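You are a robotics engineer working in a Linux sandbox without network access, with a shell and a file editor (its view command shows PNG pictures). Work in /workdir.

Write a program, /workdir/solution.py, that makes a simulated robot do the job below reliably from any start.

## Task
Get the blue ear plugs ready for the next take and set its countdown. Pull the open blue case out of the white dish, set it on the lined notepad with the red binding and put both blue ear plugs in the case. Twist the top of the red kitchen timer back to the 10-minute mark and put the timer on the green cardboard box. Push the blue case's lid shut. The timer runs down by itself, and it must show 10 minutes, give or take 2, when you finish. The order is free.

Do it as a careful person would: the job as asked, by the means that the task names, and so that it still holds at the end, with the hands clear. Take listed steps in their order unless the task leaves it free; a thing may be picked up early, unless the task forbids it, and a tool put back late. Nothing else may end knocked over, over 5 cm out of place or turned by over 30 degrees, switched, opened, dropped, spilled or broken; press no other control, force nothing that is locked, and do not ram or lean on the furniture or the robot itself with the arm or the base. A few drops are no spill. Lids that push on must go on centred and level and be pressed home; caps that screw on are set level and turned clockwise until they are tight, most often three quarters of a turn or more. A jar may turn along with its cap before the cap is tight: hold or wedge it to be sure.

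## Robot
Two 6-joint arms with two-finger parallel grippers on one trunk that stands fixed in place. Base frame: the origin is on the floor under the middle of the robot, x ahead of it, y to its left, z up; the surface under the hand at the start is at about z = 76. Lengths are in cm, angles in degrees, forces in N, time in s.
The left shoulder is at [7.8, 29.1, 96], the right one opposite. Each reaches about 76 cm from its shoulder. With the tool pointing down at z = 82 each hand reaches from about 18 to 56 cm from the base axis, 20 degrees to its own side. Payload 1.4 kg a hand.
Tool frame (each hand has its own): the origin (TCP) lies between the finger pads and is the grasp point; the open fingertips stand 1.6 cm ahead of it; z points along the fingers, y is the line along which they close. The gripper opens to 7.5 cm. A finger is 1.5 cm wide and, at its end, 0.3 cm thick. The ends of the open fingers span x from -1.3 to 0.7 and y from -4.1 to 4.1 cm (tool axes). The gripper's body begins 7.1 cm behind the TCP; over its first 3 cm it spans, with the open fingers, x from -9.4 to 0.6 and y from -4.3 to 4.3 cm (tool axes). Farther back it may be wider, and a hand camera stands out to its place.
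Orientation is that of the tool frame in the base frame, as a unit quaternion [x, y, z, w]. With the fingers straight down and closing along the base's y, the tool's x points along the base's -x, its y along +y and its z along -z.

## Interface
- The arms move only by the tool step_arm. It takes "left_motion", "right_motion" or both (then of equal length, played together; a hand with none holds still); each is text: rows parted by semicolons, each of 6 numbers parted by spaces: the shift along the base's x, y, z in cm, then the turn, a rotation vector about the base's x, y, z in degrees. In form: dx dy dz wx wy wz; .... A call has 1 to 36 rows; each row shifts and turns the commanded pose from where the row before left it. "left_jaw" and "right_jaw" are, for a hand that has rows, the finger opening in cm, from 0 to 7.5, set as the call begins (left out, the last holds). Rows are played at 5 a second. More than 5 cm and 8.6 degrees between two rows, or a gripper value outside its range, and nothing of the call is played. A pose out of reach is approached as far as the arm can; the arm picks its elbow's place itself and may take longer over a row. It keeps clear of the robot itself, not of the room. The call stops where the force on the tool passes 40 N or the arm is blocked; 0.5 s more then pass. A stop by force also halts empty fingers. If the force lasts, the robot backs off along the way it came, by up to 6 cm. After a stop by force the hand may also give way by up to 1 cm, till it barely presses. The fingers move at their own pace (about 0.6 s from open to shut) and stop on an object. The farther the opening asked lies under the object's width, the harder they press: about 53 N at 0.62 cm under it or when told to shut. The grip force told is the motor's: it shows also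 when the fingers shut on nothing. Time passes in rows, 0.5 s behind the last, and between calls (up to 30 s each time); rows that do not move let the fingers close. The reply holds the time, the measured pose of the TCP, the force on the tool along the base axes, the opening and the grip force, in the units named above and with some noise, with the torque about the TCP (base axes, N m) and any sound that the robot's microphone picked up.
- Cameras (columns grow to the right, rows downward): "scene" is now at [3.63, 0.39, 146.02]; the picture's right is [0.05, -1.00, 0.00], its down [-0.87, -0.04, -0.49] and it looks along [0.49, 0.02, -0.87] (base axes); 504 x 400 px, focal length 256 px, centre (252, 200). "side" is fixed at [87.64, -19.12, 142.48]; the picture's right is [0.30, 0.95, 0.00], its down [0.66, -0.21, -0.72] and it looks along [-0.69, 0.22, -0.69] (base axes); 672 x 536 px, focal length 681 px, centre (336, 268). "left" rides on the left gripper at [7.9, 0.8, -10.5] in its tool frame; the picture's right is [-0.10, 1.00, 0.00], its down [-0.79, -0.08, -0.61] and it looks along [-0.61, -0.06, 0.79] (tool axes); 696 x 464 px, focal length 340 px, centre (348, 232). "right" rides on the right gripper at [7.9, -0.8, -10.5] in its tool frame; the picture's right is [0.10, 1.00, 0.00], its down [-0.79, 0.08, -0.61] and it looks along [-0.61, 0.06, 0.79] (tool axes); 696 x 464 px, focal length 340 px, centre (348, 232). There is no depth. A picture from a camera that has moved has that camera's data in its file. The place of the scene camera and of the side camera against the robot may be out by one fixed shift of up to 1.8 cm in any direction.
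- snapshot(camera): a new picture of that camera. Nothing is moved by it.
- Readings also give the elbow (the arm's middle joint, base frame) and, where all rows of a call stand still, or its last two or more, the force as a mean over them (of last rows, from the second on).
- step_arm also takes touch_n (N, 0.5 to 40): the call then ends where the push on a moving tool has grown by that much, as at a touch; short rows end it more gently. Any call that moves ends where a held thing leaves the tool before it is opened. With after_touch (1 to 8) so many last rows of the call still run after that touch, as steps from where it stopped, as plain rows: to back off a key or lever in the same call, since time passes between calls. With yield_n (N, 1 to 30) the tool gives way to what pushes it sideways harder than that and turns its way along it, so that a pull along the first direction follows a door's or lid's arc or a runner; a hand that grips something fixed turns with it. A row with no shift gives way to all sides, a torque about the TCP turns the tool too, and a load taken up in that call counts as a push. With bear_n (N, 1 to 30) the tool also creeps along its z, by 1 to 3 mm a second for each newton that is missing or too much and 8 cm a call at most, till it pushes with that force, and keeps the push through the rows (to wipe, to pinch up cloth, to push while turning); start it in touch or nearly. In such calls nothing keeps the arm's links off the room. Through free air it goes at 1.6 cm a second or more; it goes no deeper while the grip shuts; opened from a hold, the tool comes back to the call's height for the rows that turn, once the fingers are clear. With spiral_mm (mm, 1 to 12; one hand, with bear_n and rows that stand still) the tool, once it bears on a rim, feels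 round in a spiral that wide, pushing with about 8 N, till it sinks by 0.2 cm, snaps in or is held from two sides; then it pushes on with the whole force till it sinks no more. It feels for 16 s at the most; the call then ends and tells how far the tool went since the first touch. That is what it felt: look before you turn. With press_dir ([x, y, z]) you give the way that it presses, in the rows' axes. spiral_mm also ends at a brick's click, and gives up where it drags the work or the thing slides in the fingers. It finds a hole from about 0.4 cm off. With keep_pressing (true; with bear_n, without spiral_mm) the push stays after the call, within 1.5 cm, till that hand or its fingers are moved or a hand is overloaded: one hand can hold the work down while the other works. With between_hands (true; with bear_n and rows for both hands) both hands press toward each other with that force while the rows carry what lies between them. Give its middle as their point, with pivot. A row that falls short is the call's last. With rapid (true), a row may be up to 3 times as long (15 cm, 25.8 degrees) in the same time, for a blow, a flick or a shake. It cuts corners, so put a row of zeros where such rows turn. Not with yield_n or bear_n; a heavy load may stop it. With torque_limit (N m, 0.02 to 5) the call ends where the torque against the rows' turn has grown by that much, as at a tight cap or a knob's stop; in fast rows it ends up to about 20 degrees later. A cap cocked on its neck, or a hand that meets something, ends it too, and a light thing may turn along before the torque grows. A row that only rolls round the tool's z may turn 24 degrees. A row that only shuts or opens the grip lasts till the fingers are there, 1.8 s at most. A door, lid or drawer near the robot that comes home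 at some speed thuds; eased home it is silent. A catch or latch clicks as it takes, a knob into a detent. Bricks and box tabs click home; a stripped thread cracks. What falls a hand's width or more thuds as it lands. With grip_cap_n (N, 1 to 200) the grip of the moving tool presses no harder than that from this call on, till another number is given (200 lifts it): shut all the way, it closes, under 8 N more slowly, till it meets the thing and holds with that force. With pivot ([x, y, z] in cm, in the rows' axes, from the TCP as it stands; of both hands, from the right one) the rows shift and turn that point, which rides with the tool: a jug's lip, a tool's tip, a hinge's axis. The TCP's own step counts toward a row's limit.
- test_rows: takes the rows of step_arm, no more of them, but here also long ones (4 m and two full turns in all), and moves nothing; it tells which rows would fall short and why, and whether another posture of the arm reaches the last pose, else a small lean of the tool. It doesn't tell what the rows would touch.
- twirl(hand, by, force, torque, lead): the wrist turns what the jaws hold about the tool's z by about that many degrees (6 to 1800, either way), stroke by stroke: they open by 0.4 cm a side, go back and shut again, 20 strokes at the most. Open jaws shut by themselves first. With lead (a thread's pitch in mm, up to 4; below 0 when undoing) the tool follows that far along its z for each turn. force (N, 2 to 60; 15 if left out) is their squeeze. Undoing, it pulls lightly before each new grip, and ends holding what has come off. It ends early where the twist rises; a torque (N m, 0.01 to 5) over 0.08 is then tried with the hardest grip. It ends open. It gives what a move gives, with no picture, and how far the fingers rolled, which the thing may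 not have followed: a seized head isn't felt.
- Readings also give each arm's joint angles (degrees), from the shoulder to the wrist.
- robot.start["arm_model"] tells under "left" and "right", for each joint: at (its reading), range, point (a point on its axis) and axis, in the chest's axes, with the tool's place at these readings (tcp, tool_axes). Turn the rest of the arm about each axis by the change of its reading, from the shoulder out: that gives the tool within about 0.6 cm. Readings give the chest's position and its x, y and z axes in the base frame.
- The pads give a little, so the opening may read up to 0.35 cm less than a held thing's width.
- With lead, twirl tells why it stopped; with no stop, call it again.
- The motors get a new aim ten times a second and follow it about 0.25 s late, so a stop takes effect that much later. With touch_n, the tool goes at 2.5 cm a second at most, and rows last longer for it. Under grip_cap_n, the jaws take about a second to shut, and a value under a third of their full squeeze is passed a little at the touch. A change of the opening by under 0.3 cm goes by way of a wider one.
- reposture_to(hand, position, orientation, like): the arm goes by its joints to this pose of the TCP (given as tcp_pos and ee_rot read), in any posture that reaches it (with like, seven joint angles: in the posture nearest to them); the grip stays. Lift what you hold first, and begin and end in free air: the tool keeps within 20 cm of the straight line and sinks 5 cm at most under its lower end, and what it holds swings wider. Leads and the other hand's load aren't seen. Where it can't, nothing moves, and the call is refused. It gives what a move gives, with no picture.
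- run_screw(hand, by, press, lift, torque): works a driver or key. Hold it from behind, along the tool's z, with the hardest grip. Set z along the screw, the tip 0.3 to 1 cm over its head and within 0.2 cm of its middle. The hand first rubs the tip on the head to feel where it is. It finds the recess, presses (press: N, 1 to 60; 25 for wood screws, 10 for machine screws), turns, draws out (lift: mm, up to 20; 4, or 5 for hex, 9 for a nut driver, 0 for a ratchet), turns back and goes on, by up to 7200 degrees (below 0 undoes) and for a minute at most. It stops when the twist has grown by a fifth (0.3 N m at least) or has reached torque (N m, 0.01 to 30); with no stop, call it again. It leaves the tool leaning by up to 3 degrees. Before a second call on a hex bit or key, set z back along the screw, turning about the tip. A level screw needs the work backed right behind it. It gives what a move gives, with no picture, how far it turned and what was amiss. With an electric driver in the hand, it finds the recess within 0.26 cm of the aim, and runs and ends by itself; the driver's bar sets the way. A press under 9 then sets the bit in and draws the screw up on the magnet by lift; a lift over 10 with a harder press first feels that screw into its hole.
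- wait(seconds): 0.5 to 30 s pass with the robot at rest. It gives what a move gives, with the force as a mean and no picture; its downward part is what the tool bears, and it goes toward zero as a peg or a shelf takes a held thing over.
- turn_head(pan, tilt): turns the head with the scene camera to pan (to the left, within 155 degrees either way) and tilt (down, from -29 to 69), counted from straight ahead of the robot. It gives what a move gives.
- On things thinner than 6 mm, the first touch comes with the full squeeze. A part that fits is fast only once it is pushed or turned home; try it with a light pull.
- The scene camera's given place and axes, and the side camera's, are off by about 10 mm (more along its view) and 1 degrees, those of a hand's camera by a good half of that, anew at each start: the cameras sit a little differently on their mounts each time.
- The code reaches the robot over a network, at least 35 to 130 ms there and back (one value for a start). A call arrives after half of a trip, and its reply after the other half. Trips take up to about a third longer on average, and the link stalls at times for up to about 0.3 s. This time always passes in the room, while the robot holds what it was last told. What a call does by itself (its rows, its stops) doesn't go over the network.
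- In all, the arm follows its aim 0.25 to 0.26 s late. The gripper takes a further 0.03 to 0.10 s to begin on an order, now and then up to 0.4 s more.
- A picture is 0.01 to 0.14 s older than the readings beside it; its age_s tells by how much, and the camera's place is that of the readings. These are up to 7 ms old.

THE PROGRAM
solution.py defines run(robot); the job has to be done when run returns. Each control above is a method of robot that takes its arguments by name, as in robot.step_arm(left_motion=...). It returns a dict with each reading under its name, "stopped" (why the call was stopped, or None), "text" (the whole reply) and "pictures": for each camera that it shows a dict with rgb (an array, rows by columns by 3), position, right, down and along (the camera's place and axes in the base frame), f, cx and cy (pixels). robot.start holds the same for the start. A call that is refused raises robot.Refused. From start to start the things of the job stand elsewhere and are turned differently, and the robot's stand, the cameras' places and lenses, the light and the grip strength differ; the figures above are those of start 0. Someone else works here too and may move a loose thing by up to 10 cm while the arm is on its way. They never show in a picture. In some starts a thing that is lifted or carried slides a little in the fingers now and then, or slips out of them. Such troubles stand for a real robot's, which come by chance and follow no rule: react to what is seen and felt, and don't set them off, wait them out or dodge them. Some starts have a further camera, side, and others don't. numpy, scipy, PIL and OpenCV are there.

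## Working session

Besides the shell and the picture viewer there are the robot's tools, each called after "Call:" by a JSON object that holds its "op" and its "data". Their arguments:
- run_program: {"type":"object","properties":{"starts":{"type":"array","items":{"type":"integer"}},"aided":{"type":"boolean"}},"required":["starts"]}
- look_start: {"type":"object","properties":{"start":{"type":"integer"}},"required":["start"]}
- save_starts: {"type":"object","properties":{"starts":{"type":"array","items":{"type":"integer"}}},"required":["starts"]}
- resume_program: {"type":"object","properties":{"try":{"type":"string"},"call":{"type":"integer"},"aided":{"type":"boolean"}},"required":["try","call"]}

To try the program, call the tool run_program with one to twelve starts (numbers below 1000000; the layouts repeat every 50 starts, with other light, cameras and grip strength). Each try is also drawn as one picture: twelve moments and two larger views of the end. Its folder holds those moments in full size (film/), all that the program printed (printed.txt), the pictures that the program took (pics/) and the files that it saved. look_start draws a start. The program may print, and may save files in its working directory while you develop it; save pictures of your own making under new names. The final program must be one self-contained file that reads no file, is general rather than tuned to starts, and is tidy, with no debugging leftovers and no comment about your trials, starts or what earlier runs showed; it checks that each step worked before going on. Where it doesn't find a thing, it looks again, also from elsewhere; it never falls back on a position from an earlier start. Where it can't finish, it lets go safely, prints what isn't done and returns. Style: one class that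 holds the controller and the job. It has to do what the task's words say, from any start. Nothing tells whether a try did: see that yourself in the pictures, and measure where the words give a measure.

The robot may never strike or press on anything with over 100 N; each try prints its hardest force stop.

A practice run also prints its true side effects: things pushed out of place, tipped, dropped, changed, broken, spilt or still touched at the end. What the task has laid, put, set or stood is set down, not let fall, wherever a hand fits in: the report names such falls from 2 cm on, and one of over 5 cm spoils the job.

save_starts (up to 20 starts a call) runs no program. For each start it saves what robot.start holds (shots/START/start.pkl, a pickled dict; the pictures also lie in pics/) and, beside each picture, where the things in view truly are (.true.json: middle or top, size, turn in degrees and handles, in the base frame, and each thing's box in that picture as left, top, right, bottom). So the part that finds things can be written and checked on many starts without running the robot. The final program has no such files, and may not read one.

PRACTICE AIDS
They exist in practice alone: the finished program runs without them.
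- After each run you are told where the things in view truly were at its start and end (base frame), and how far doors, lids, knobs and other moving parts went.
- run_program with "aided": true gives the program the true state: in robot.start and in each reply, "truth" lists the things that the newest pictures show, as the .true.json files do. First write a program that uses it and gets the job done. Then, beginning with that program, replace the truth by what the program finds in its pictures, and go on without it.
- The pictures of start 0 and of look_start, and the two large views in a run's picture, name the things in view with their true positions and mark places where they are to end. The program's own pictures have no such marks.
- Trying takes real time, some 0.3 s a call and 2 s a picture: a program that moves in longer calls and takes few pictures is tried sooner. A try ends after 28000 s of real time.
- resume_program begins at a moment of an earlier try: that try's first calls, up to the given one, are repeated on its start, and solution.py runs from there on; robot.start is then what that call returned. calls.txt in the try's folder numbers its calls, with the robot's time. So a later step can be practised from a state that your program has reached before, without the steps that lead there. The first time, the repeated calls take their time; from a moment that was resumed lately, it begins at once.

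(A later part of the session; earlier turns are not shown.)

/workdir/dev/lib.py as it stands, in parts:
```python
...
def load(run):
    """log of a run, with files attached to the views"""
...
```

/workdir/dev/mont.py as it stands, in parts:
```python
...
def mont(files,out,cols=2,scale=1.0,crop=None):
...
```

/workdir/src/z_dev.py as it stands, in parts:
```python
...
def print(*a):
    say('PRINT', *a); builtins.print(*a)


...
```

```bash
cd /workdir && sed -n 1,330p src/d_job.py
```

```text
    # ------------------------------------------------------------ planning

    def bearing(self, hand, spot):
        return yaw_of(spot[:3] - self.arms[hand].points[0])

    def solids(self, *spared):
        """All that the hands have to keep clear of."""
        names = self.known - set(spared) - {self.load and self.load.name}
        return ([solid(part) for name in names for part in bulk(name, self.pose(name))] +
                [solid(np.vstack(shape('plug', plug))) for plug in self.loose_plugs])

    def risk(self, hand, poses, points, solids, margin=0.7):
        """A cost for coming near things with these points of the tool: 100 at a touch, endless out of reach."""
        gaps, other_hand = [], forward(self.arms[HANDS[hand == 'left']], PARKED)[0]
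        for place, axes in poses:
            joints = self.posture(hand, place, axes, margin=4.0)
            if joints is None:
                return np.inf
            told, told_axes = forward(self.arms[hand], joints)[:2]
            gaps.append([clearance(planes, points @ axes.T + place) for planes in solids] +
                        [clearance(PLATFORM, points @ told_axes.T + told), apart(told, other_hand) - 23])
        return 100 * (np.maximum(1 - np.min(gaps, axis=0) / margin, 0) ** 2).sum()

    def choose(self, what, options, cost, surcharge):
        option, total = cheapest(options, cost, surcharge, 250)
        say('   choose', what, option, '%.0f' % total)  #DEV
        if option is None:
            raise RuntimeError(f'there is no way to {what}')
        return option

    def travel(self, hand, goal, jaw=None):
        """Take the hand to a pose on the lowest way that keeps clear of everything."""
        other = HANDS[hand == 'left']
        if abs(self.arms[other].joints - PARKED).max() > 8:
            self.park(other)
        self.cross(hand, goal, jaw)

    def park(self, hand):
        self.cross(hand, forward(self.arms[hand], PARKED, self.errors(hand))[:2])

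    def cross(self, hand, goal, jaw=None):
        arm, start, solids = self.arms[hand], self.tool(hand), self.solids()
        last = self.route(hand, [goal])[0]
        count = int(max(np.linalg.norm(goal[0] - start[0]) / 2.8, abs(last - arm.joints).max() / 14)) + 1
        shares = np.arange(1, count) / count
        turns = [forward(arm, arm.joints + share * (last - arm.joints), self.errors(hand))[1] for share in shares]
        aside = heading(yaw_of(goal[0] - start[0]) + 90)
        points = np.vstack([gripper_points(gap) for gap in {self.gap(hand), jaw} - {None}] +
                           (self.load.parts if self.load else []))

        def way(lift, swerve):
            floor = min(start[0][2], goal[0][2]) + lift
            up, over = (hover(pose, max(floor - pose[0][2], 0)) for pose in (start, goal))
            middle = [(up[0] + share * (over[0] - up[0]) + swerve * np.sin(np.pi * share) * aside, axes)
                      for share, axes in zip(shares, turns)]
            return [up] * 2 * int(floor > start[0][2]) + middle + [over] * 2 * int(floor > goal[0][2])

        option = self.choose('get there', product((0, 1, 2, 3, 4.5, 6, 8, 11), (0, 4, -4, 8, -8)),
                             lambda lift, swerve: 3 * lift + abs(swerve),
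                             lambda *option: self.risk(hand, way(*option), points, solids, 1.2) if count > 1 else 0)
        self.go(hand, *way(*option), goal, jaw=jaw, pace=3.2)

    # ------------------------------------------------------------ finding and handling

    def lookouts(self):
        """Look from one place after another."""
        yield self.look('scene')
        for (x, y, yaw, lean), (hand, side) in product(LOOKOUTS, zip(HANDS, (1, -1))):
            self.travel(hand, (np.array([x, side * y, TABLE + 16]), tool_axes(side * yaw, lean)), WIDE)
            self.look('scene')
            yield self.look(hand)

    def find(self, *names):
        if not self.fresh.issuperset(names) and not any(self.fresh.issuperset(names) for _ in self.lookouts()):
            raise RuntimeError(f"the {' and the '.join(set(names) - self.fresh)} cannot be found")

    def approach(self, hand, name, grasp, heights, jaw):
        """Bring the open fingers around a thing by stages, aiming anew from a picture at each."""
        planned = self.pose(name)
        for height in heights:
            if height == heights[0]:
                self.travel(hand, hover(grasp(), height), jaw)
            else:
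                self.settle(hand, hover(grasp(), height), 0.15 + height / 10)
            view = self.look(hand, name)
            if apart(self.pose(name), planned) > (2.5 if height else 0.5):
                raise RuntimeError(f'the {name} is no longer where it was')
            planned = self.pose(name)
        return view

    def pick_up(self, hand, name, pose, force, widths, height):
        """Close the fingers on a thing and lift it."""
        jaw = self.arms[hand].jaw
        if not widths[0] < self.grip(hand, 0, force) < widths[1]:
            self.grip(hand, jaw)
            raise RuntimeError(f'the fingers missed the {name}')
        place, axes = self.tool(hand)
        offset = (pose[:3] - place) @ axes
        self.load = SimpleNamespace(hand=hand, name=name, pose=pose, axes=axes, offset=offset, widths=widths, jaw=jaw,
                                    parts=[(part - place) @ axes for part in bulk(name, pose)])
        self.go(hand, raised((place, axes), height), pace=1.5)
        self.check_load()

    def holds(self):
        return self.load.widths[0] < self.gap(self.load.hand) < self.load.widths[1]

    def check_load(self):
        if not self.holds():
            raise RuntimeError(f'the {self.load.name} has slipped from the fingers')

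    def set_down(self, spot, axes):
        """Lower the load until it rests on a spot, let go and draw back."""
        load, hand = self.load, self.load.hand
        pose = tool_at(spot, axes, load.offset)
        self.settle(hand, raised(pose, 0.8), 0.3)
        self.check_load()
        self.go(hand, raised(pose, -0.4), pace=0.6)
        self.grip(hand, load.jaw)
        self.load, self.levels[load.name] = None, spot[2]
        if load.name != 'plug':
            self.renew(load.name, np.r_[spot, load.pose[3] + turn_between(load.axes, axes)[2], load.pose[4]], 0.15)
        self.go(hand, hover(self.tool(hand), 6), pace=2)

    def recover(self):
        """After a setback: put back what is held, draw the hands away and look afresh."""
        try:
            if self.load and self.holds():
                spot, axes = self.load.pose[:3], self.load.axes
                self.travel(self.load.hand, raised(tool_at(spot, axes, self.load.offset), 2.5))
                self.set_down(spot, axes)
        except RuntimeError as trouble:
            print('Setback:', trouble)
        for hand, arm in self.arms.items():
            if self.load and self.load.hand == hand and self.holds():
                self.grip(hand, self.load.jaw)
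            if self.tool(hand)[0][2] < TABLE + 16:
                above = [self.posture(hand, *hover(self.tool(hand), height)) for height in (3, 6, 9)]
                self.drive({hand: [joints for joints in above if joints is not None] + [PARKED]}, pace=2.5)
        self.load = None
        self.fresh.clear()
        self.look('scene')

    # ------------------------------------------------------------ the case

    def case_on_notepad(self):
        return (self.known >= {'case', 'notepad'} and
                (abs(within(self.pose('notepad'), self.pose('case'))[:2]) < (3.5, 5.0)).all())

    def move_case(self):
        """Stand the case on the notepad, with its hinge toward the arm."""
        self.find('case', 'notepad')
        case, points = self.pose('case'), gripper_points(2 * CASE_RADIUS)
        others = self.solids('case', 'dish', 'notepad')
        lid = [solid(part) for part in shape('case', case)[len(CASE_BODY):]]

        def grasp(skew, lean):
            return tool_at(self.pose('case')[:3] + 0.6 * UP, tool_axes(self.pose('case')[3] + 180 + skew, lean), UP * TIP)

        def spot(across, along):
            return placed([np.array([across, along, PAD_HEIGHT])], self.pose('notepad'))[0]

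        def stand(across, along, twist):
            yaw = self.bearing(hand, spot(across, along)) + skew + twist
            return tool_at(spot(across, along) + 0.6 * UP, tool_axes(yaw, lean), UP * TIP)

        def unhandy(across, along, twist):
            reach = apart(spot(across, along), self.arms[hand].points[0])
            return np.hypot(across, along) + abs(twist) / 4 + 2 * max(reach - 43, 30 - spot(across, along)[0], 0)

        def stages(pose):
            return [pose, raised(pose, 3), hover(pose, 7)]

        hand, skew, lean = self.choose(
            'grasp the case', product(HANDS, range(-180, 180, 15), range(0, 50, 5)),
            lambda hand, skew, lean: abs(skew) / 3 + abs(lean - 10),
            lambda hand, skew, lean: self.risk(hand, stages(grasp(skew, lean - 3)), points, others + lid))
        across, along, twist = self.choose(
            'set the case down', product((-2, 0, 2), (-2.5, 0, 2.5), range(-60, 61, 15)), unhandy,
            lambda *option: self.risk(hand, stages(stand(*option)), points, others))
        self.approach(hand, 'case', lambda: grasp(skew, lean), (7, 2, 0), 5.4)
        self.pick_up(hand, 'case', self.pose('case'), 15, (3.3, 4.1), 2.6)
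        for _ in range(3):
            aimed = spot(across, along)
            self.travel(hand, raised(stand(across, along, twist), 2))
            if 'notepad' not in self.look(hand).found:
                self.look('scene')
            if apart(aimed, spot(across, along)) < 1:
                break
        self.set_down(spot(across, along), stand(across, along, twist)[1])
        self.look(hand, 'case')

    # ------------------------------------------------------------ the plugs

    def see_plug(self, hand, plug):
        """Look closely at a plug: its pose, or None if it is gone."""
        self.loose_plugs = [other for other in self.loose_plugs if apart(other, plug) > 3]
        view = self.look(hand)
        near = [other for other in view.plugs if apart(other, plug) < 3]
        if near:
            plug = min(near, key=lambda other: apart(other, plug))
            self.loose_plugs = [other for other in self.loose_plugs if other is not plug]
            say('      plug', plug)  #DEV
            return plug
        return None if in_sight(view, project(view, plug[:3] + 0.6 * UP)[None])[0] else plug

    def find_plug(self):
        """The pose of a loose plug, as seen from close by."""
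        lookouts = self.lookouts()
        while self.loose_plugs or any(self.loose_plugs for _ in lookouts):
            guess = self.loose_plugs.pop(0)

            def viewpoint(hand, lean):
                return hover(tool_at(guess[:3], tool_axes(self.bearing(hand, guess), lean)), 9)

            hand, lean = self.choose(
                'look at a plug', product(HANDS, range(0, 50, 8)),
                lambda hand, lean: lean + apart(self.pose('case'), self.arms[hand].points[0]),
                lambda hand, lean: self.risk(hand, [viewpoint(hand, lean)], gripper_points(WIDE), []))
            self.travel(hand, viewpoint(hand, lean), WIDE)
            plug = self.see_plug(hand, guess)
            if plug is not None:
                return plug
        raise RuntimeError('no loose plug is to be seen')

    def plug_grasp(self, plug, skew, lean, roll):
        """The fingers around a plug's flanges, their lowest corner just off the ground."""
        axes = tool_axes(plug[3] + skew, lean, roll)
        spot = plug[:3] + 0.1 * heading(plug[3])
        place = tool_at(spot, axes, FINGERTIP + [lean / 100, 0, -0.4])[0]
        place[2] = plug[2] + 0.12 - (gripper_points(PLUG_JAW) @ axes[2]).min()
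        return place, axes

    def plug_berth(self, side, skew, lean, roll, middle=FINGERTIP - 0.4 * UP):
        """The tool pose that holds a plug, whose middle is at this point of the tool, in one half of the case."""
        yaw = self.pose('case')[3] + 180 + skew
        spot = self.pose('case')[:3] + side * heading(yaw + 90) + PAR['z'] * UP
        return tool_at(spot, tool_axes(yaw, lean, roll), middle)

    def plan_plug(self, plug):
        """The hand, and how it is to be turned at the plug and at the case, so that the plug stays level."""
        solids, berths = self.solids(), {}
        around = self.solids('case', 'notepad') + [solid(p) for p in shape('case', self.pose('case'))[len(CASE_BODY):]]

        def berth_risk(hand, *turned):
            poses = [raised(self.plug_berth(side, *turned), up) for side, up in ((0.5, 0), (-0.5, 0), (0, 4.5))]
            return self.risk(hand, poses, gripper_points(1.5), around)

        def pair_risk(hand, skew, lean, roll):
            if (hand, lean) not in berths:
                berths[hand, lean] = cheapest(
                    product(range(-90, 91, 15), (lean - 8, lean, lean + 8), (-16, -8, 0, 8, 16)),
                    lambda skew, other, roll: abs(skew) / 5 + 1.5 * abs(other - lean) + abs(roll),
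                    lambda *turned: berth_risk(hand, *turned))
            pose = self.plug_grasp(plug, skew, lean, roll)
            return berths[hand, lean][1] + self.risk(hand, [pose, hover(pose, 5)], gripper_points(PLUG_JAW), solids)

        hand, *turned = self.choose(
            'take a plug to the case',
            product(HANDS, (0, 180, 20, -20, 160, -160), range(-16, 41, 8), (-14, -7, 0, 7, 14)),
            lambda hand, skew, lean, roll: (1.5 * abs(wrap(skew, 180)) + abs(lean) + 2 * abs(roll) +
                                            apart(self.tool(hand)[0], plug) / 20 +
                                            abs(wrap(plug[3] + skew - self.bearing(hand, plug))) / 40), pair_risk)
        return hand, turned, berths[hand, turned[1]][0]

    def pack_plug(self):
        """Lay one plug in the case."""
        self.find('case')
        plug = self.find_plug()
        hand, at_plug, at_case = self.plan_plug(plug)
        say('   berth', at_case)  #DEV
        for height in (4.5, 2.0):
            if height > 4:
                self.travel(hand, hover(self.plug_grasp(plug, *at_plug), height), PLUG_JAW)
            else:
                self.settle(hand, hover(self.plug_grasp(plug, *at_plug), height), 0.35)
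            plug = self.see_plug(hand, plug)
            if plug is None:
                raise RuntimeError('the plug is no longer where it was')
        self.settle(hand, self.plug_grasp(plug, *at_plug), np.array([0.2, 0.2, 0.1]))
        self.picture(hand); true('plugs')  #DEV
        self.pick_up(hand, 'plug', plug, 9, (0.3, 1.4), 2.5)
        middle = (self.load.offset + 0.56 * UP @ self.load.axes) * [1, 0, 1]
        self.picture(hand, True); say('      middle', middle)  #DEV
        side = PAR['side'] * (-1) ** self.packed
        self.approach(hand, 'case', lambda: self.plug_berth(side, *at_case, middle), (4.5, 1.3), None)
        self.check_load()
        self.settle(hand, raised(self.plug_berth(side, *at_case, middle), 0.7), np.array([0.1, 0.1, 0.25]))
        self.settle(hand, self.plug_berth(side, *at_case, middle), 0.15, 2)
        self.dev_release(hand, side, at_case, middle)  #DEV
        self.grip(hand, PAR['open'])
        self.load = None
        true('plugs', 'case')  #DEV
        self.go(hand, raised(self.tool(hand), 1.5), hover(self.tool(hand), 5), pace=1.5)
        self.packed += 1
        self.inspect_case(hand)

    def inspect_case(self, hand):
        case = self.pose('case')

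        def viewpoint(skew, lean):
            axes = tool_axes(case[3] + 180 + skew, lean)
            return tool_at(case[:3], axes, np.array([3.5, 0, 9.0]))

        option = self.choose('look into the case', product(range(-90, 91, 30), range(0, 50, 8)),
                             lambda skew, lean: abs(skew) / 5 + lean,
                             lambda *option: self.risk(hand, [viewpoint(*option)], gripper_points(5.4), self.solids()))
        self.travel(hand, viewpoint(*option), 5.4)
        view = self.look(hand, 'case')
        view.tag = 'inspect'; true('plugs', 'case')  #DEV
        self.packed = min(self.packed, 2 - len(view.plugs))

    # ------------------------------------------------------------ the lid

    def swing_lid(self):
        """Tip the lid forward by its rim. The hinge is so stiff that a push from behind would only slide the case."""
        self.find('case')
        solids, points = self.solids('case', 'notepad'), gripper_points(5.4)
        needed = self.pose('case')[4] - 35

        def on_rim(skew, lean, swung=0.0):
            case = self.pose('case')
            spot = on_lid(case, case[4] - swung, 1.8 * UP) - swung / 400 * UP
            return tool_at(spot, tool_axes(case[3] + 180 + skew, lean - swung), np.array([-0.3, 0, 0.8]))

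        def stroke_risk(hand, skew, lean, swing):
            ends = [on_rim(skew, lean), on_rim(skew, lean, swing + 2)]
            return self.risk(hand, ends + [hover(pose, 4.5) for pose in ends], points, solids)

        hand, skew, lean, swing = self.choose(
            'swing the lid', product(HANDS, (0, 180), range(-10, 46, 5), needed * np.array([1, 0.87, 0.55, 0.4, 0.25])),
```

```bash
cd /workdir && sed -n '331,$p' src/d_job.py; cat src/z_dev.py; cat dev/mk.sh dev/lib.py dev/sum.py dev/w.sh dev/ed.py
```

```text
            lambda hand, skew, lean, swing: needed - swing + skew / 20 + abs(lean - swing / 2 - 5) / 4, stroke_risk)
        self.approach(hand, 'case', lambda: on_rim(skew, lean), (4, 0), 5.4)
        if self.grip(hand, 0, 15) > 3.3:
            self.go(hand, *[on_rim(skew, lean, swung) for swung in np.linspace(0, swing, int(swing / 6) + 2)[1:]])
            self.renew('case', self.pose('case') - [0, 0, 0, 0, swing], 0.15)
        true('case', 'lid')  #DEV
        self.grip(hand, 5.4)
        self.go(hand, hover(self.tool(hand), 4), pace=2)
        self.look(hand, 'case')
        self.tell('case'); true('case', 'lid', 'plugs')  #DEV

    def press_lid(self):
        """Push the lid down with the shut fingers until its catch clicks."""
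        self.find('case')
        solids, points = self.solids('case', 'notepad'), gripper_points(0)

        def touch(skew, lean, share=1.0):
            case = self.pose('case')
            return tool_at(on_lid(case, share * max(case[4], 0), np.array([-0.8, 0, LID_TOP])),
                           tool_axes(case[3] + 180 + skew, lean))

        hand, skew, lean = self.choose(
            'press the lid', product(HANDS, range(-180, 180, 30), range(0, 40, 5)),
            lambda hand, skew, lean: abs(skew) / 5 + abs(lean - 10) + apart(self.tool(hand)[0], self.pose('case')) / 5,
            lambda hand, *turned: self.risk(hand, [touch(*turned, 0), hover(touch(*turned), 4)], points, solids))
        self.approach(hand, 'case', lambda: touch(skew, lean), (3,), None)
        self.grip(hand, 0)
        self.go(hand, *[touch(skew, lean, share) for share in np.linspace(1, 0, 5)],
                raised(touch(skew, lean, 0), -1.5), pace=0.6, rest=1)
        clicked = 'click' in str(self.reply.get('heard'))
        self.renew('case', self.pose('case') * [1, 1, 1, 1, 0], 0.15)
        self.go(hand, hover(touch(skew, lean), 3.5), pace=1.5)
        self.grip(hand, WIDE)
        self.look(hand, 'case')
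        self.tell('case'); true('case', 'lid', 'plugs')  #DEV
        self.latched = self.pose('case')[4] < (8 if clicked else 1.5)

    # ------------------------------------------------------------ the timer

    def minutes(self):
        return (self.ringing_time - self.reply['time']) / 60

    def timer_on_box(self):
        return (self.known >= {'timer', 'box'} and
                (abs(within(self.pose('box'), self.pose('timer'))[:2]) < (1.4, 2.4)).all())

    def timer_grasp(self, yaw, lean, height):
        return tool_at(self.pose('timer')[:3] + height * UP, tool_axes(yaw, lean), UP * TIP)

    def note_dial(self, view):
        """Learn from a close picture of the timer when it will ring."""
        reading = read_dial(view, view.found['timer'].pose)
        say('      dial', vars(reading)); true('timer', 'dial')  #DEV
        if reading.mark is not None:
            self.mark = reading.mark
        if reading.past is None:
            return
        second, best = np.sort(reading.tens)[-2:]
        if best > 0.7 and best - second > 0.18:
            minutes = reading.past + 10 * reading.tens.argmax()
        elif self.ringing_time is not None:
            minutes = self.minutes() + wrap(reading.past - self.minutes(), 10)
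        else:
            return
        self.ringing_time, self.dial_read = self.reply['time'] + 60 * minutes, True

    def read_timer(self):
        """Look at the timer from one side after another until its scale can be read at the mark."""
        self.find('timer')
        solids, points, tried = self.solids(), gripper_points(WIDE), []
        while not self.dial_read:
            if len(tried) > 5:
                raise RuntimeError('the timer cannot be read')

            def cost(hand, yaw, lean):
                facing = abs(wrap(yaw if self.mark is None else yaw + 180 - self.mark)) / (8 if self.mark is None else 2)
                return (facing + abs(lean - 25) + apart(self.pose('timer'), self.arms[hand].points[0]) +
                        sum(max(60 - abs(wrap(yaw - other)), 0) for other in tried))

            hand, yaw, lean = self.choose(
                'look at the timer', product(HANDS, range(-180, 180, 15), (15, 25, 35)), cost,
                lambda hand, yaw, lean: self.risk(hand, [self.timer_grasp(yaw, lean, 8)], points, solids))
            tried.append(yaw)
            self.note_dial(self.approach(hand, 'timer', lambda: self.timer_grasp(yaw, lean, 4), (4, 0.5), WIDE))
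            self.go(hand, hover(self.timer_grasp(yaw, lean, 4), 4), pace=2)

    def twist_timer(self):
        """Turn the top to the 10-minute mark, bearing down so that the base stays put."""
        self.find('timer')
        solids, points = self.solids('timer'), gripper_points(WIDE)
        twist = np.clip(6 * (self.minutes() - 10.45), -60, 60)

        def stroke(yaw, lean, height):
            return [self.timer_grasp(yaw + share * twist, lean, height) for share in np.linspace(-0.5, 0.5, 9)]

        hand, yaw, lean = self.choose(
            'twist the timer', product(HANDS, range(-90, 91, 15), range(0, 46, 3)),
            lambda hand, yaw, lean: abs(yaw) / 8 + 2 * lean + apart(self.tool(hand)[0], self.pose('timer')) / 5,
            lambda hand, yaw, lean: self.risk(hand, stroke(yaw, lean, 4)[::8] + stroke(yaw, lean, 8)[::8], points, solids))
        self.approach(hand, 'timer', lambda: stroke(yaw, lean, 4.4)[0], (3.4, 0), WIDE)
        if self.grip(hand, 0, 35) > 5.6:
            self.dial_read, self.ringing_time = False, self.ringing_time - 7 * twist
            self.go(hand, *stroke(yaw, lean, 1.5)[:1] * 2, *stroke(yaw, lean, 1.5), pace=1)
        self.grip(hand, WIDE)
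        self.renew('timer', self.pose('timer'), 0.15)
        self.note_dial(self.look(hand, 'timer'))
        self.go(hand, hover(self.tool(hand), 4), pace=2)

    def move_timer(self):
        """Stand the timer on the middle of the box, holding it by its base and its top together."""
        self.find('timer', 'box')
        solids, points = self.solids('timer'), gripper_points(WIDE)

        def stand(yaw, lean):
            return tool_at(self.pose('box')[:3] + (BOX_HEIGHT + 2.4) * UP, tool_axes(yaw, lean), UP * TIP)

        def stand_risk(hand, yaw, lean):
            return self.risk(hand, [raised(stand(yaw, lean - 2), 2), hover(stand(yaw, lean - 2), 6), stand(yaw, lean)],
                             points, solids)

        def grasp_risk(yaw):
            pose = self.timer_grasp(yaw, lean, 2.4)
            return self.risk(hand, [pose, raised(pose, 4), hover(pose, 6)], points, solids)

        hand, last_yaw, lean = self.choose(
            'reach the box', product(HANDS, range(-60, 61, 10), range(10, 56, 4)),
            lambda hand, yaw, lean: lean + abs(yaw - self.bearing(hand, self.pose('box'))) / 5, stand_risk)
        yaw, = self.choose('grasp the timer', product(range(-90, 91, 10)), lambda yaw: abs(yaw - last_yaw / 2) / 5, grasp_risk)
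        self.approach(hand, 'box', lambda: stand(last_yaw, lean), (6,), WIDE)
        self.approach(hand, 'timer', lambda: self.timer_grasp(yaw, lean, 2.4), (5.5, 0), WIDE)
        self.pick_up(hand, 'timer', self.pose('timer'), 30, (5.6, 6.6), 2.0)
        for _ in range(3):
            aimed = self.pose('box')
            self.travel(hand, raised(stand(last_yaw, lean), 1.6))
            if 'box' not in self.look(hand).found:
                self.look('scene')
            if apart(aimed, self.pose('box')) < 1:
                break
        self.set_down(self.pose('box')[:3] + BOX_HEIGHT * UP, stand(last_yaw, lean)[1])
        self.note_dial(self.look(hand, 'timer'))

    # ------------------------------------------------------------ the job

    def to_do(self):
        """The steps that are still open, each with what is amiss."""
        timer_set = self.dial_read and abs(self.minutes() - 10.2) < (1.5 if self.timer_on_box() else 0.7)
        steps = [(self.move_case, 'the case is not on the notepad', not self.case_on_notepad()),
                 (self.pack_plug, 'the plugs are not both in the case, which is left open', self.packed < 2),
                 (self.swing_lid if self.pose('case')[4] > 52 else self.press_lid, 'the lid is not shut',
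                  self.packed == 2 and not self.latched),
                 (self.twist_timer if self.dial_read else self.read_timer, 'the timer is not set', not timer_set),
                 (self.move_timer, 'the timer is not on the box', not self.timer_on_box())]
        return {step: amiss for step, amiss, is_open in steps if is_open}

    def survey(self):
        for camera in HANDS + ('scene',):
            self.look(camera)

    def run(self):
        self.take(self.robot.turn_head(pan=0, tilt=58))
        self.drive({hand: [PARKED] for hand in HANDS}, WIDE, rest=1)
        for hand in HANDS:
            self.calibrate_camera(hand)
        self.survey()
        tries = Counter()
        while steps := [step for step in self.to_do() if tries[step] < MOST_TRIES]:
            tries[steps[0]] += 1
            say('STEP', steps[0].__name__)  #DEV
            try:
                steps[0]()
                if not self.to_do():
                    for hand in HANDS:
                        self.park(hand)
                    self.survey()
            except (RuntimeError, self.robot.Refused) as trouble:
                print('Setback:', trouble)
                self.recover()
        print('Not done: ' + '; '.join(self.to_do().values()) if self.to_do() else
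              f'Done; the timer shows {self.minutes():.1f} minutes.')

    # ---- development helpers
    def trace(self, view, fit):
        DEV.cur.append('%s%s(%.0f)' % ('!' if fit.surprise > 25 else '', fit.name[:3], fit.surprise))

    def dev_release(self, hand, side, at_case, middle):
        v = self.picture(hand); v.tag = 'release'
        place, axes = self.tool(hand); S = turn(UP * (self.pose('case')[3] + 180 + at_case[0]))
        est = (place + axes @ middle - self.pose('case')[:3]) @ S
        if 'plugs' in DEV.T:
            c = np.array(DEV.T[TN['case']]['centre']) - 0.8 * UP
            t = min(DEV.T['plugs'], key=lambda t: apart(t['centre'], c))
            say('      RELEASE side', side, 'est', est, 'true', (t['centre'] - c) @ S, 'yaw', round(wrap(t['yaw'] - yaw_of(S[:, 0]))), 'tilt', t.get('tilt'))
        true('plugs', 'case')


import pickle, time, builtins
np.set_printoptions(precision=2, suppress=True, linewidth=200)
DEV = SimpleNamespace(cur=[], log=[], moves=[], T={}, out=[], calls=[])
TN = {'notepad': 'test log pad', 'box': 'large ear plug box', 'timer': 'kitchen timer', 'dish': 'drying dish', 'case': 'ear plug case', 'lid': 'ear plug case lid', 'dial': 'dial'}


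PAR = dict(z=1.8, side=0.5, open=1.3)


def print(*a):
    say('PRINT', *a); builtins.print(*a)


def say(*a):
    DEV.out.append(' '.join(str(x) for x in a))


def note(r):
    pl = [t for t in r.get('truth', []) if t['name'] == 'two-flange ear plug']
    pl = [t for t in pl if t['centre'][0] < 70]
    for t in r.get('truth', []):
        if t['centre'][0] < 74 or 'case' not in t['name']: DEV.T[t['name']] = t
    if pl: DEV.T['plugs'] = pl


def true(*names):
    o = []
    for n in names:
        for t in (DEV.T.get('plugs', []) if n == 'plugs' else [DEV.T[TN[n]]] if TN[n] in DEV.T else []):
            o.append('%s %s %s %s %s' % (n, t['centre'], t.get('yaw', ''), t.get('tilt', ''), t.get('now', '')))
    if o: say('      TRUE', ' | '.join(o))


class Tap:
    def __init__(s, robot): s._r = robot; s.start = robot.start; s.Refused = robot.Refused; note(robot.start); DEV.calls.append(('start', {}, robot.start))
    def __getattr__(s, n):
        def f(**k):
            r = getattr(s._r, n)(**k); note(r)
            DEV.calls.append((n, k, {a: ({c: {x: y for x, y in p.items() if x != 'rgb'} for c, p in b.items()} if a == 'pictures' else b) for a, b in r.items()}))
            return r
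        return f


class DevJob(EarPlugJob):
    def play(self, paths, jaw, options):
        before = {h: self.arms[h].joints for h in paths}
        ok = super().play(paths, jaw, options); r = self.reply
        extra = {k: v for k, v in r.items() if not (k.startswith(('left_', 'right_', 'chest', 'head', 'left joints', 'right joints')) or k in ('stopped', 'text', 'time', 'truth', 'pictures'))}
        for h in paths:
            a = self.arms[h]; DEV.moves.append((h, before[h], np.array(paths[h]), a.aim, a.joints, ok, r[h + '_force']))
            p, R = self.tool(h)
            say('#%d t=%.1f' % (len(DEV.calls) - 1, r['time']), h[0], p, 'y%.0f l%.0f' % (yaw_of(np.cross(R[:, 1], UP)), np.degrees(np.arcsin(-R[2, 0]))), 'e', self.reading(h)[0] - forward(a, a.aim)[0],
                'F', r[h + '_force'], 'gap', r[h + '_finger_gap'], r[h + '_grip_force'], (r['stopped'] or '')[:70], extra or '')
        return ok
    def picture(self, camera, *a):
        v = super().picture(camera, *a); v.tool = self.tool(camera) if camera in HANDS else None; v.load = self.load; v.est = {n: self.pose(n) for n in self.known}; v.n = len(DEV.calls) - 1; v.truth = dict(DEV.T); DEV.log.append(v); v.gap = self.gap(camera) if camera in HANDS else 0
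        if len(DEV.log) > 6: DEV.log[-7] = slim(DEV.log[-7])
        return v
    def look(self, camera, *a, **k):
        DEV.cur = []; t = time.process_time()
        v = super().look(camera, *a, **k)
        v.est = {n: self.pose(n) for n in self.known}; say('   #%d look' % v.n, camera, ' '.join(DEV.cur), 'plugs', [p[:2].round(1) for p in v.plugs], '%.1fs' % (time.process_time() - t))
        return v
    def tell(self, *names):
        say('      EST', ' | '.join('%s %s' % (n, self.pose(n)) for n in names))


def slim(v):
    return SimpleNamespace(**{k: x for k, x in vars(v).items() if k not in ('rgb', 'masks', 'hidden', 'blobs')})


def run(robot):
    job = DevJob(Tap(robot))
    try:
        job.run()
    except BaseException:
        import traceback; say(traceback.format_exc()); raise
    finally:
        open('out.txt', 'w').write('\n'.join(DEV.out) + '\n')
        pickle.dump(dict(views=[slim(v) for v in DEV.log], moves=DEV.moves, state=job.state, arms=job.arms, slots=job.slots, calls=DEV.calls), open('log.pkl', 'wb'))


#!/bin/bash
cd /workdir; cat src/a_geo.py src/b_vis.py src/c_ctl.py $(ls src/d_*.py 2>/dev/null) src/z_dev.py "$@" > solution.py; python3 -m py_compile solution.py && echo built
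import sys,time,pickle,json,glob
from common import *
from mont import mont
for f in ('a_geo','b_vis'): exec(compile(open(f'/workdir/src/{f}.py').read(),f'/workdir/src/{f}.py','exec'))
np.set_printoptions(precision=2,suppress=True,linewidth=200)
def draw(v,im,parts,col=(0,255,255),k=1,o=(0,0)):
    for P in parts:
        cv2.polylines(im,[cv2.convexHull(np.round((((project(v,P)-o)+0.5)*k-0.5)*16).astype(np.int32))],True,col,1,cv2.LINE_AA,4)
TN={'notepad':'test log pad','box':'large ear plug box','timer':'kitchen timer','dish':'drying dish','case':'ear plug case','plug':'two-flange ear plug'}

def load(run):
    """log of a run, with files attached to the views"""
    d=glob.glob(f'/workdir/runs/{run}*')[0] if not run.startswith('/') else run
    if os.path.isdir(f'/workdir/runs/{run}'): d=f'/workdir/runs/{run}'
    L=pickle.load(open(d+'/log.pkl','rb'))
    fs=sorted(f for f in glob.glob(d+'/pics/*.png') if not f.split('/')[-1].startswith('000'))
    snaps=[i for i,c in enumerate(L['calls']) if c[0]=='snapshot']
    fs=fs[len(fs)-len(snaps):]
    L['files']=dict(zip(snaps,fs))
    for v in L['views']: v.file=L['files'][v.n]
    L['by']={v.n:v for v in L['views']}
    return L
def full(v):
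    rgb=cv2.imread(v.file)[...,::-1]
    w=open_picture(dict(rgb=rgb,right=v.axes[:,0],down=v.axes[:,1],along=v.axes[:,2],position=v.place,f=v.focal,cx=v.centre[0]+.5,cy=v.centre[1]+.5))
    for k,x in vars(v).items(): setattr(w,k,x)
    w.raw=rgb
    return w
def crop(v,pt,half,k,parts=(),cols=((0,255,255),(0,0,255),(0,255,0),(255,0,255))):
    c=np.round(project(v,np.array(pt,float))).astype(int) if len(pt)==3 else np.array(pt,int)
    im=cv2.copyMakeBorder(cv2.imread(v.file),400,400,400,400,0)
    c=np.clip(c,-100,[790,560]);o=c-half
    im=im[o[1]+400:o[1]+400+2*half,o[0]+400:o[0]+400+2*half]
    im=cv2.resize(im,None,fx=k,fy=k,interpolation=cv2.INTER_CUBIC)
    for P,col in zip(parts,cols*3): draw(v,im,P,col,k,o)
    cv2.putText(im,'#%d'%v.n,(3,14),0,0.5,(0,255,255),1)
    return im
import sys,glob,re,pickle,numpy as np
# sum.py first [last]: one line per try, plus notable lines
a=int(sys.argv[1]);b=int(sys.argv[2]) if len(sys.argv)>2 and sys.argv[2].isdigit() else 9999
pat=sys.argv[-1] if not sys.argv[-1].isdigit() else 'PRINT|Traceback|!'
for d in sorted(glob.glob('/workdir/runs/*_start*'),key=lambda d:(int(d.split('/')[-1].split('_')[0]),int(d.split('start')[-1]))):
    n=int(d.split('/')[-1].split('_')[0])
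    if not a<=n<=b: continue
    try: L=open(d+'/out.txt').read().split('\n')
    except Exception: print(d,'no out'); continue
    steps=''.join({'move_case':'C','pack_plug':'P','swing_lid':'S','press_lid':'L','read_timer':'R','twist_timer':'T','move_timer':'M'}.get(l.split()[1],'?') for l in L if l.startswith('STEP'))
    t=[l for l in L if re.match(r'#\d+ t=',l)][-1].split()[:2]
    print('==',d.split('/')[-1],steps,*t); last=''
    for l in L:
        m=re.match(r'\s*(#\d+)',l)
        if m: last=m[1]
        if re.search(pat,l): print('  ',last,re.sub(r'\s+',' ',l.replace('array','').replace('np.float64',''))[:170])
#!/bin/bash
# w.sh run from to
sed -n "/#$2 /,/#$3 /p" /workdir/runs/$1/out.txt | sed 's/array//g; s/  */ /g; s/\b0\././g; s/np.float64//g; s/\[ /[/g; s/ \]/]/g; s/,//g; s/ e \[[^]]*\]//; s/hand out of reach approached as far as the arm can//' | grep -v 'choose get there (0 0) 0' | cut -c1-${4:-220}
def ed(f,*pairs):
    p='/workdir/src/'+f; s=open(p).read()
    for a,b in zip(pairs[::2],pairs[1::2]):
        assert s.count(a)==1,(s.count(a),a)
        s=s.replace(a,b)
    open(p,'w').write(s)
def cut(f,a,b,new):
    p='/workdir/src/'+f; s=open(p).read(); i=s.index(a); j=s.index(b,i+1) if b else len(s)
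    open(p,'w').write(s[:i]+new+s[j:])
```

```bash
cd /workdir && dev/w.sh 016_start26 105 114 200; echo; dev/w.sh 016_start4 128 134 200; ls runs/016_start26 runs/016_start26/film; cat dev/common.py dev/mont.py | head -50
```

```text
#105 t=168.3 l [25.1 25.18 88.33] y-31 l19 F [.9 1.4 1.5] gap 5.4 .0 {'left ': "row 11 (row 11: the arm would meet the robot's body; short by 1.6 cm and 1.0 degrees)"}
PRINT Setback: the left hand was stopped: out of reach
#106 t=172.4 l [27.44 48.56 102.15] y-31 l8 F [-2.6 -3.1 -2.0] gap 5.4 .1 
 #107 look scene not(0) box(0) tim(0) dis(0) cas(0) plugs [] .3s
STEP read_timer
 choose look at the timer ('right' 0 25) 37
#108 t=176.7 r [35.41 -10.77 85.15] y0 l26 F [-3.3 -5.1 .2] gap 7.5 .0 
 #109 look right box(1) tim(7) dis(2) plugs [] .2s
#110 t=178.3 r [36.45 -10.31 82.87] y0 l26 F [-.4 -.1 2.2] gap 7.5 .0 
 settle [-.33 -.22 .9]
#111 t=179.1 r [35.95 -10.65 82.16] y0 l27 F [3.3 2.8 -2.2] gap 7.5 .0 
 settle [-.82 -.56 .19]
PRINT Setback: something is in the way of the right hand
#112 t=184.5 r [27.4 -49.2 102.23] y33 l8 F [-.6 2.2 -3.4] gap 7.5 .1 
 #113 look scene not(0) box(1) tim(0) dis(0) cas(0) plugs [] .2s
STEP read_timer
 choose look at the timer ('right' 0 25) 37
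#114 t=188.9 r [35. -10.59 85.55] y0 l26 F [-4.2 -4.0 -.2] gap 7.5 .0 

#128 t=167.7 r [46.12 -20.51 86.09] y13 l0 F [-.7 .6 -2.3] gap 7.48 .0 
STEP move_timer
 choose reach the box ('right' 10 42) 42
 choose grasp the timer (0) 1
#129 t=172.0 r [66.74 -19.03 87.78] y10 l41 F [-12.6 -1.9 -1.3] gap 7.48 .0 
 #130 look right box(2) plugs [] .2s
#131 t=175.0 r [43.26 -20.24 85.01] y0 l42 F [5.5 .2 -.5] gap 7.48 .0 
 #132 look right tim(1) dis(1) plugs [] .2s
#133 t=177.2 r [45.05 -20.3 79.25] y-0 l42 F [-5.7 -.4 3.1] gap 7.48 .0 
 settle [-.11 -.02 -.27]
#134 t=177.9 r [45.12 -20.25 79.38] y-0 l41 F [.7 .5 -4.8] gap 7.48 .0 
runs/016_start26:
calls.txt
film
film.png
log.pkl
out.txt
pics
printed.txt
solution.py

runs/016_start26/film:
00_0s.png
01_27s.png
02_49s.png
03_85s.png
04_120s.png
05_156s.png
06_185s.png
07_219s.png
08_271s.png
09_321s.png
10_337s.png
11_370s.png
import json,pickle,glob,os,numpy as np
def truth(s):
    T={}
    for f in glob.glob(f'/workdir/shots/{s}/pics/*.true.json'):
        for t in json.load(open(f))['things']:
            k=(t['name'],tuple(t['centre']))
            T[k]=t
    return list(T.values())
def start(s): return pickle.load(open(f'/workdir/shots/{s}/start.pkl','rb'))
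import sys,cv2,numpy as np
def mont(files,out,cols=2,scale=1.0,crop=None):
    ims=[]
    for f in files:
        im=cv2.imread(f) if isinstance(f,str) else f
        if crop: im=im[crop[1]:crop[3],crop[0]:crop[2]]
        im=cv2.resize(im,None,fx=scale,fy=scale,interpolation=cv2.INTER_CUBIC if scale>1 else cv2.INTER_AREA)
        if isinstance(f,str): cv2.putText(im,f.split('/')[-1][:-4],(3,14),0,0.5,(0,255,255),1)
        ims.append(im)
    H=max(i.shape[0] for i in ims);W=max(i.shape[1] for i in ims)
    ims=[cv2.copyMakeBorder(i,0,H-i.shape[0],0,W-i.shape[1],0) for i in ims]
    while len(ims)%cols: ims.append(ims[0]*0)
    cv2.imwrite(out,np.vstack([np.hstack(ims[i:i+cols]) for i in range(0,len(ims),cols)]))
if __name__=='__main__':
    import argparse
    p=argparse.ArgumentParser();p.add_argument('f',nargs='+');p.add_argument('-c',type=int,default=2);p.add_argument('-s',type=float,default=1);p.add_argument('-k',default=None);p.add_argument('-o',default='/workdir/dev/m.png')
    a=p.parse_args();mont(a.f,a.o,a.c,a.s,[int(v) for v in a.k.split(',')] if a.k else None)
```

```bash
cd /workdir/dev && cat > q1.py <<'E'
from lib import *
L=load('016_start26')
for n in (108,110,111):
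    c=L['calls'][n]; print(n,c[1]); print(c[2]['text'][:900]); print()
ims=[cv2.imread(L['files'][109])]
L4=load('016_start4'); ims.append(cv2.imread(L4['files'][135])); ims.append(cv2.imread(L4['files'][132]))
L16=load('016_start16'); ims.append(cv2.imread(L16['files'][115]))
mont(ims,'m.png',2,0.9)
E
python3 q1.py; grep -n "#110\|#111" -A1 ../runs/016_start26/out.txt | cut -c1-250
```

```text
108 {'right_motion': '0.1014 2.4429 -1.9874 0.2430 -1.7294 -1.9158; 0.4058 2.2805 -1.0972 0.7710 -0.6887 -2.0013; 0.4209 2.2677 -1.0874 0.7927 -0.7268 -1.9969; 0.4379 2.2590 -1.0768 0.8268 -0.7653 -1.9903; 0.4566 2.2555 -1.0673 0.8720 -0.8091 -1.9792; 0.4737 2.2550 -1.0539 0.9345 -0.8315 -1.9716; 0.4914 2.2598 -1.0433 1.0040 -0.8584 -1.9587; 0.5079 2.2684 -1.0331 1.0840 -0.8768 -1.9445; 0.5226 2.2801 -1.0237 1.1724 -0.8853 -1.9291; 0.5355 2.2941 -1.0156 1.2672 -0.8832 -1.9126; 0.5448 2.3080 -1.0131 1.3668 -0.8729 -1.8966; 0.5573 2.3282 -1.0025 1.4715 -0.8455 -1.8756; 0.5637 2.3445 -0.9997 1.5759 -0.8103 -1.8568; 0.5689 2.3613 -0.9989 1.6819 -0.7633 -1.8371; 0.5730 2.3780 -0.9999 1.7881 -0.7049 -1.8163; 0.7466 2.6886 -1.1148 1.8033 -0.5595 -1.8532', 'right_jaw': 7.5, 'grip_cap_n': 200}
time: 176.7
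left_tcp_pos: [26.33, 47.91, 101.99]
left_ee_rot: [0.272, 0.953, 0.102, 0.09]
left_force: [-0.2, -1.1, -1.6]
left_wrist_torque: [-0.01, 0.0, 0.01]
left_finger_gap: 5.4
left_grip_force: 0.1
left_joint angles: [-33.0, -10.6, 0.0, 105.9, 69.0, 90.0, -64.8]
left_elbow: [3.6, 28.4, 122.01]
right_tcp_pos: [34.33, -11.29, 84.82]
right_ee_rot: [0.02, 0.98, 0.0, 0.2]
right_force: [-3.3, -5.1, 0.2]
right_wrist_torque: [-0.01, 0.08, 0.08]
right_finger_gap: 7.5
right_grip_force: 0.0
right_joint angles: [35.8, 12.7, 0.0, 121.8, 26.7, 103.6, 35.9]
right_elbow: [12.29, -25.4, 121.79]
right joints allow a turn about the tool's z of: [80.0, -160.0]
chest position: [0.01, 0.0, 96.01]
chest axes: [[1.0, 0.0, 0.0], [0.0, 1.0, 0.0], [0.0, 0.0, 1.0]]
head pan, tilt: [0.0, 58.1]

110 {'right_motion': '0.0981 0.0748 -0.7417 0.0689 -0.1694 -0.0504; 0.0810 0.0624 -0.7372 0.0693 -0.1693 -0.0506; 0.0641 0.0502 -0.7321 0.0696 -0.1692 -0.0507; 0.0474 0.0381 -0.7264 0.0699 -0.1691 -0.0508'}
time: 178.3
left_tcp_pos: [26.33, 47.91, 101.99]
left_ee_rot: [0.272, 0.953, 0.102, 0.09]
left_force: [-1.0, -0.4, -1.1]
left_wrist_torque: [0.02, 0.01, 0.03]
left_finger_gap: 5.4
left_grip_force: 0.1
left_joint angles: [-33.0, -10.6, 0.0, 105.9, 69.0, 90.0, -64.8]
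left_elbow: [3.6, 28.4, 122.01]
right_tcp_pos: [35.2, -10.67, 82.14]
right_ee_rot: [0.024, 0.978, 0.006, 0.209]
right_force: [-0.4, -0.1, 2.2]
right_wrist_torque: [0.02, 0.04, 0.02]
right_finger_gap: 7.5
right_grip_force: 0.0
right_joint angles: [35.8, 17.3, 0.0, 123.3, 19.3, 103.7, 36.2]
right_elbow: [13.98, -24.21, 121.19]
right joints allow a turn about the tool's z of: [80.0, -160.0]
chest position: [0.01, 0.0, 96.01]
chest axes: [[1.0, 0.0, 0.0], [0.0, 1.0, 0.0], [0.0, 0.0, 1.0]]
head pan, tilt: [0.0, 58.1]

111 {'right_motion': '-0.1502 -0.1335 0.0258 1.2629 -1.5280 0.1429'}
time: 179.1
left_tcp_pos: [26.33, 47.92, 102.0]
left_ee_rot: [0.272, 0.953, 0.102, 0.09]
left_force: [-0.9, -1.0, -0.6]
left_wrist_torque: [0.02, -0.02, 0.03]
left_finger_gap: 5.4
left_grip_force: 0.1
left_joint angles: [-33.0, -10.6, 0.0, 105.9, 69.0, 90.0, -64.8]
left_elbow: [3.62, 28.49, 122.0]
right_tcp_pos: [34.68, -11.03, 81.41]
right_ee_rot: [0.025, 0.977, 0.009, 0.212]
right_force: [3.3, 2.8, -2.2]
right_wrist_torque: [-0.03, 0.04, -0.03]
right_finger_gap: 7.5
right_grip_force: 0.0
right_joint angles: [35.8, 16.9, 0.0, 126.2, 16.3, 103.7, 36.2]
right_elbow: [13.79, -24.3, 121.3]
right joints allow a turn about the tool's z of: [80.0, -160.0]
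chest position: [0.01, 0.0, 96.01]
chest axes: [[1.0, 0.0, 0.0], [0.0, 1.0, 0.0], [0.0, 0.0, 1.0]]
head pan, tilt: [0.0, 58.1]

200:#110 t=178.3 r [ 36.45 -10.31  82.87] y0 l26 e [0.22 0.   0.39] F [-0.4, -0.1, 2.2] gap 7.5 0.0  
201-      settle [-0.33 -0.22  0.9 ]
202:#111 t=179.1 r [ 35.95 -10.65  82.16] y0 l27 e [-0.15 -0.22 -0.37] F [3.3, 2.8, -2.2] gap 7.5 0.0  
203-      settle [-0.82 -0.56  0.19]
```

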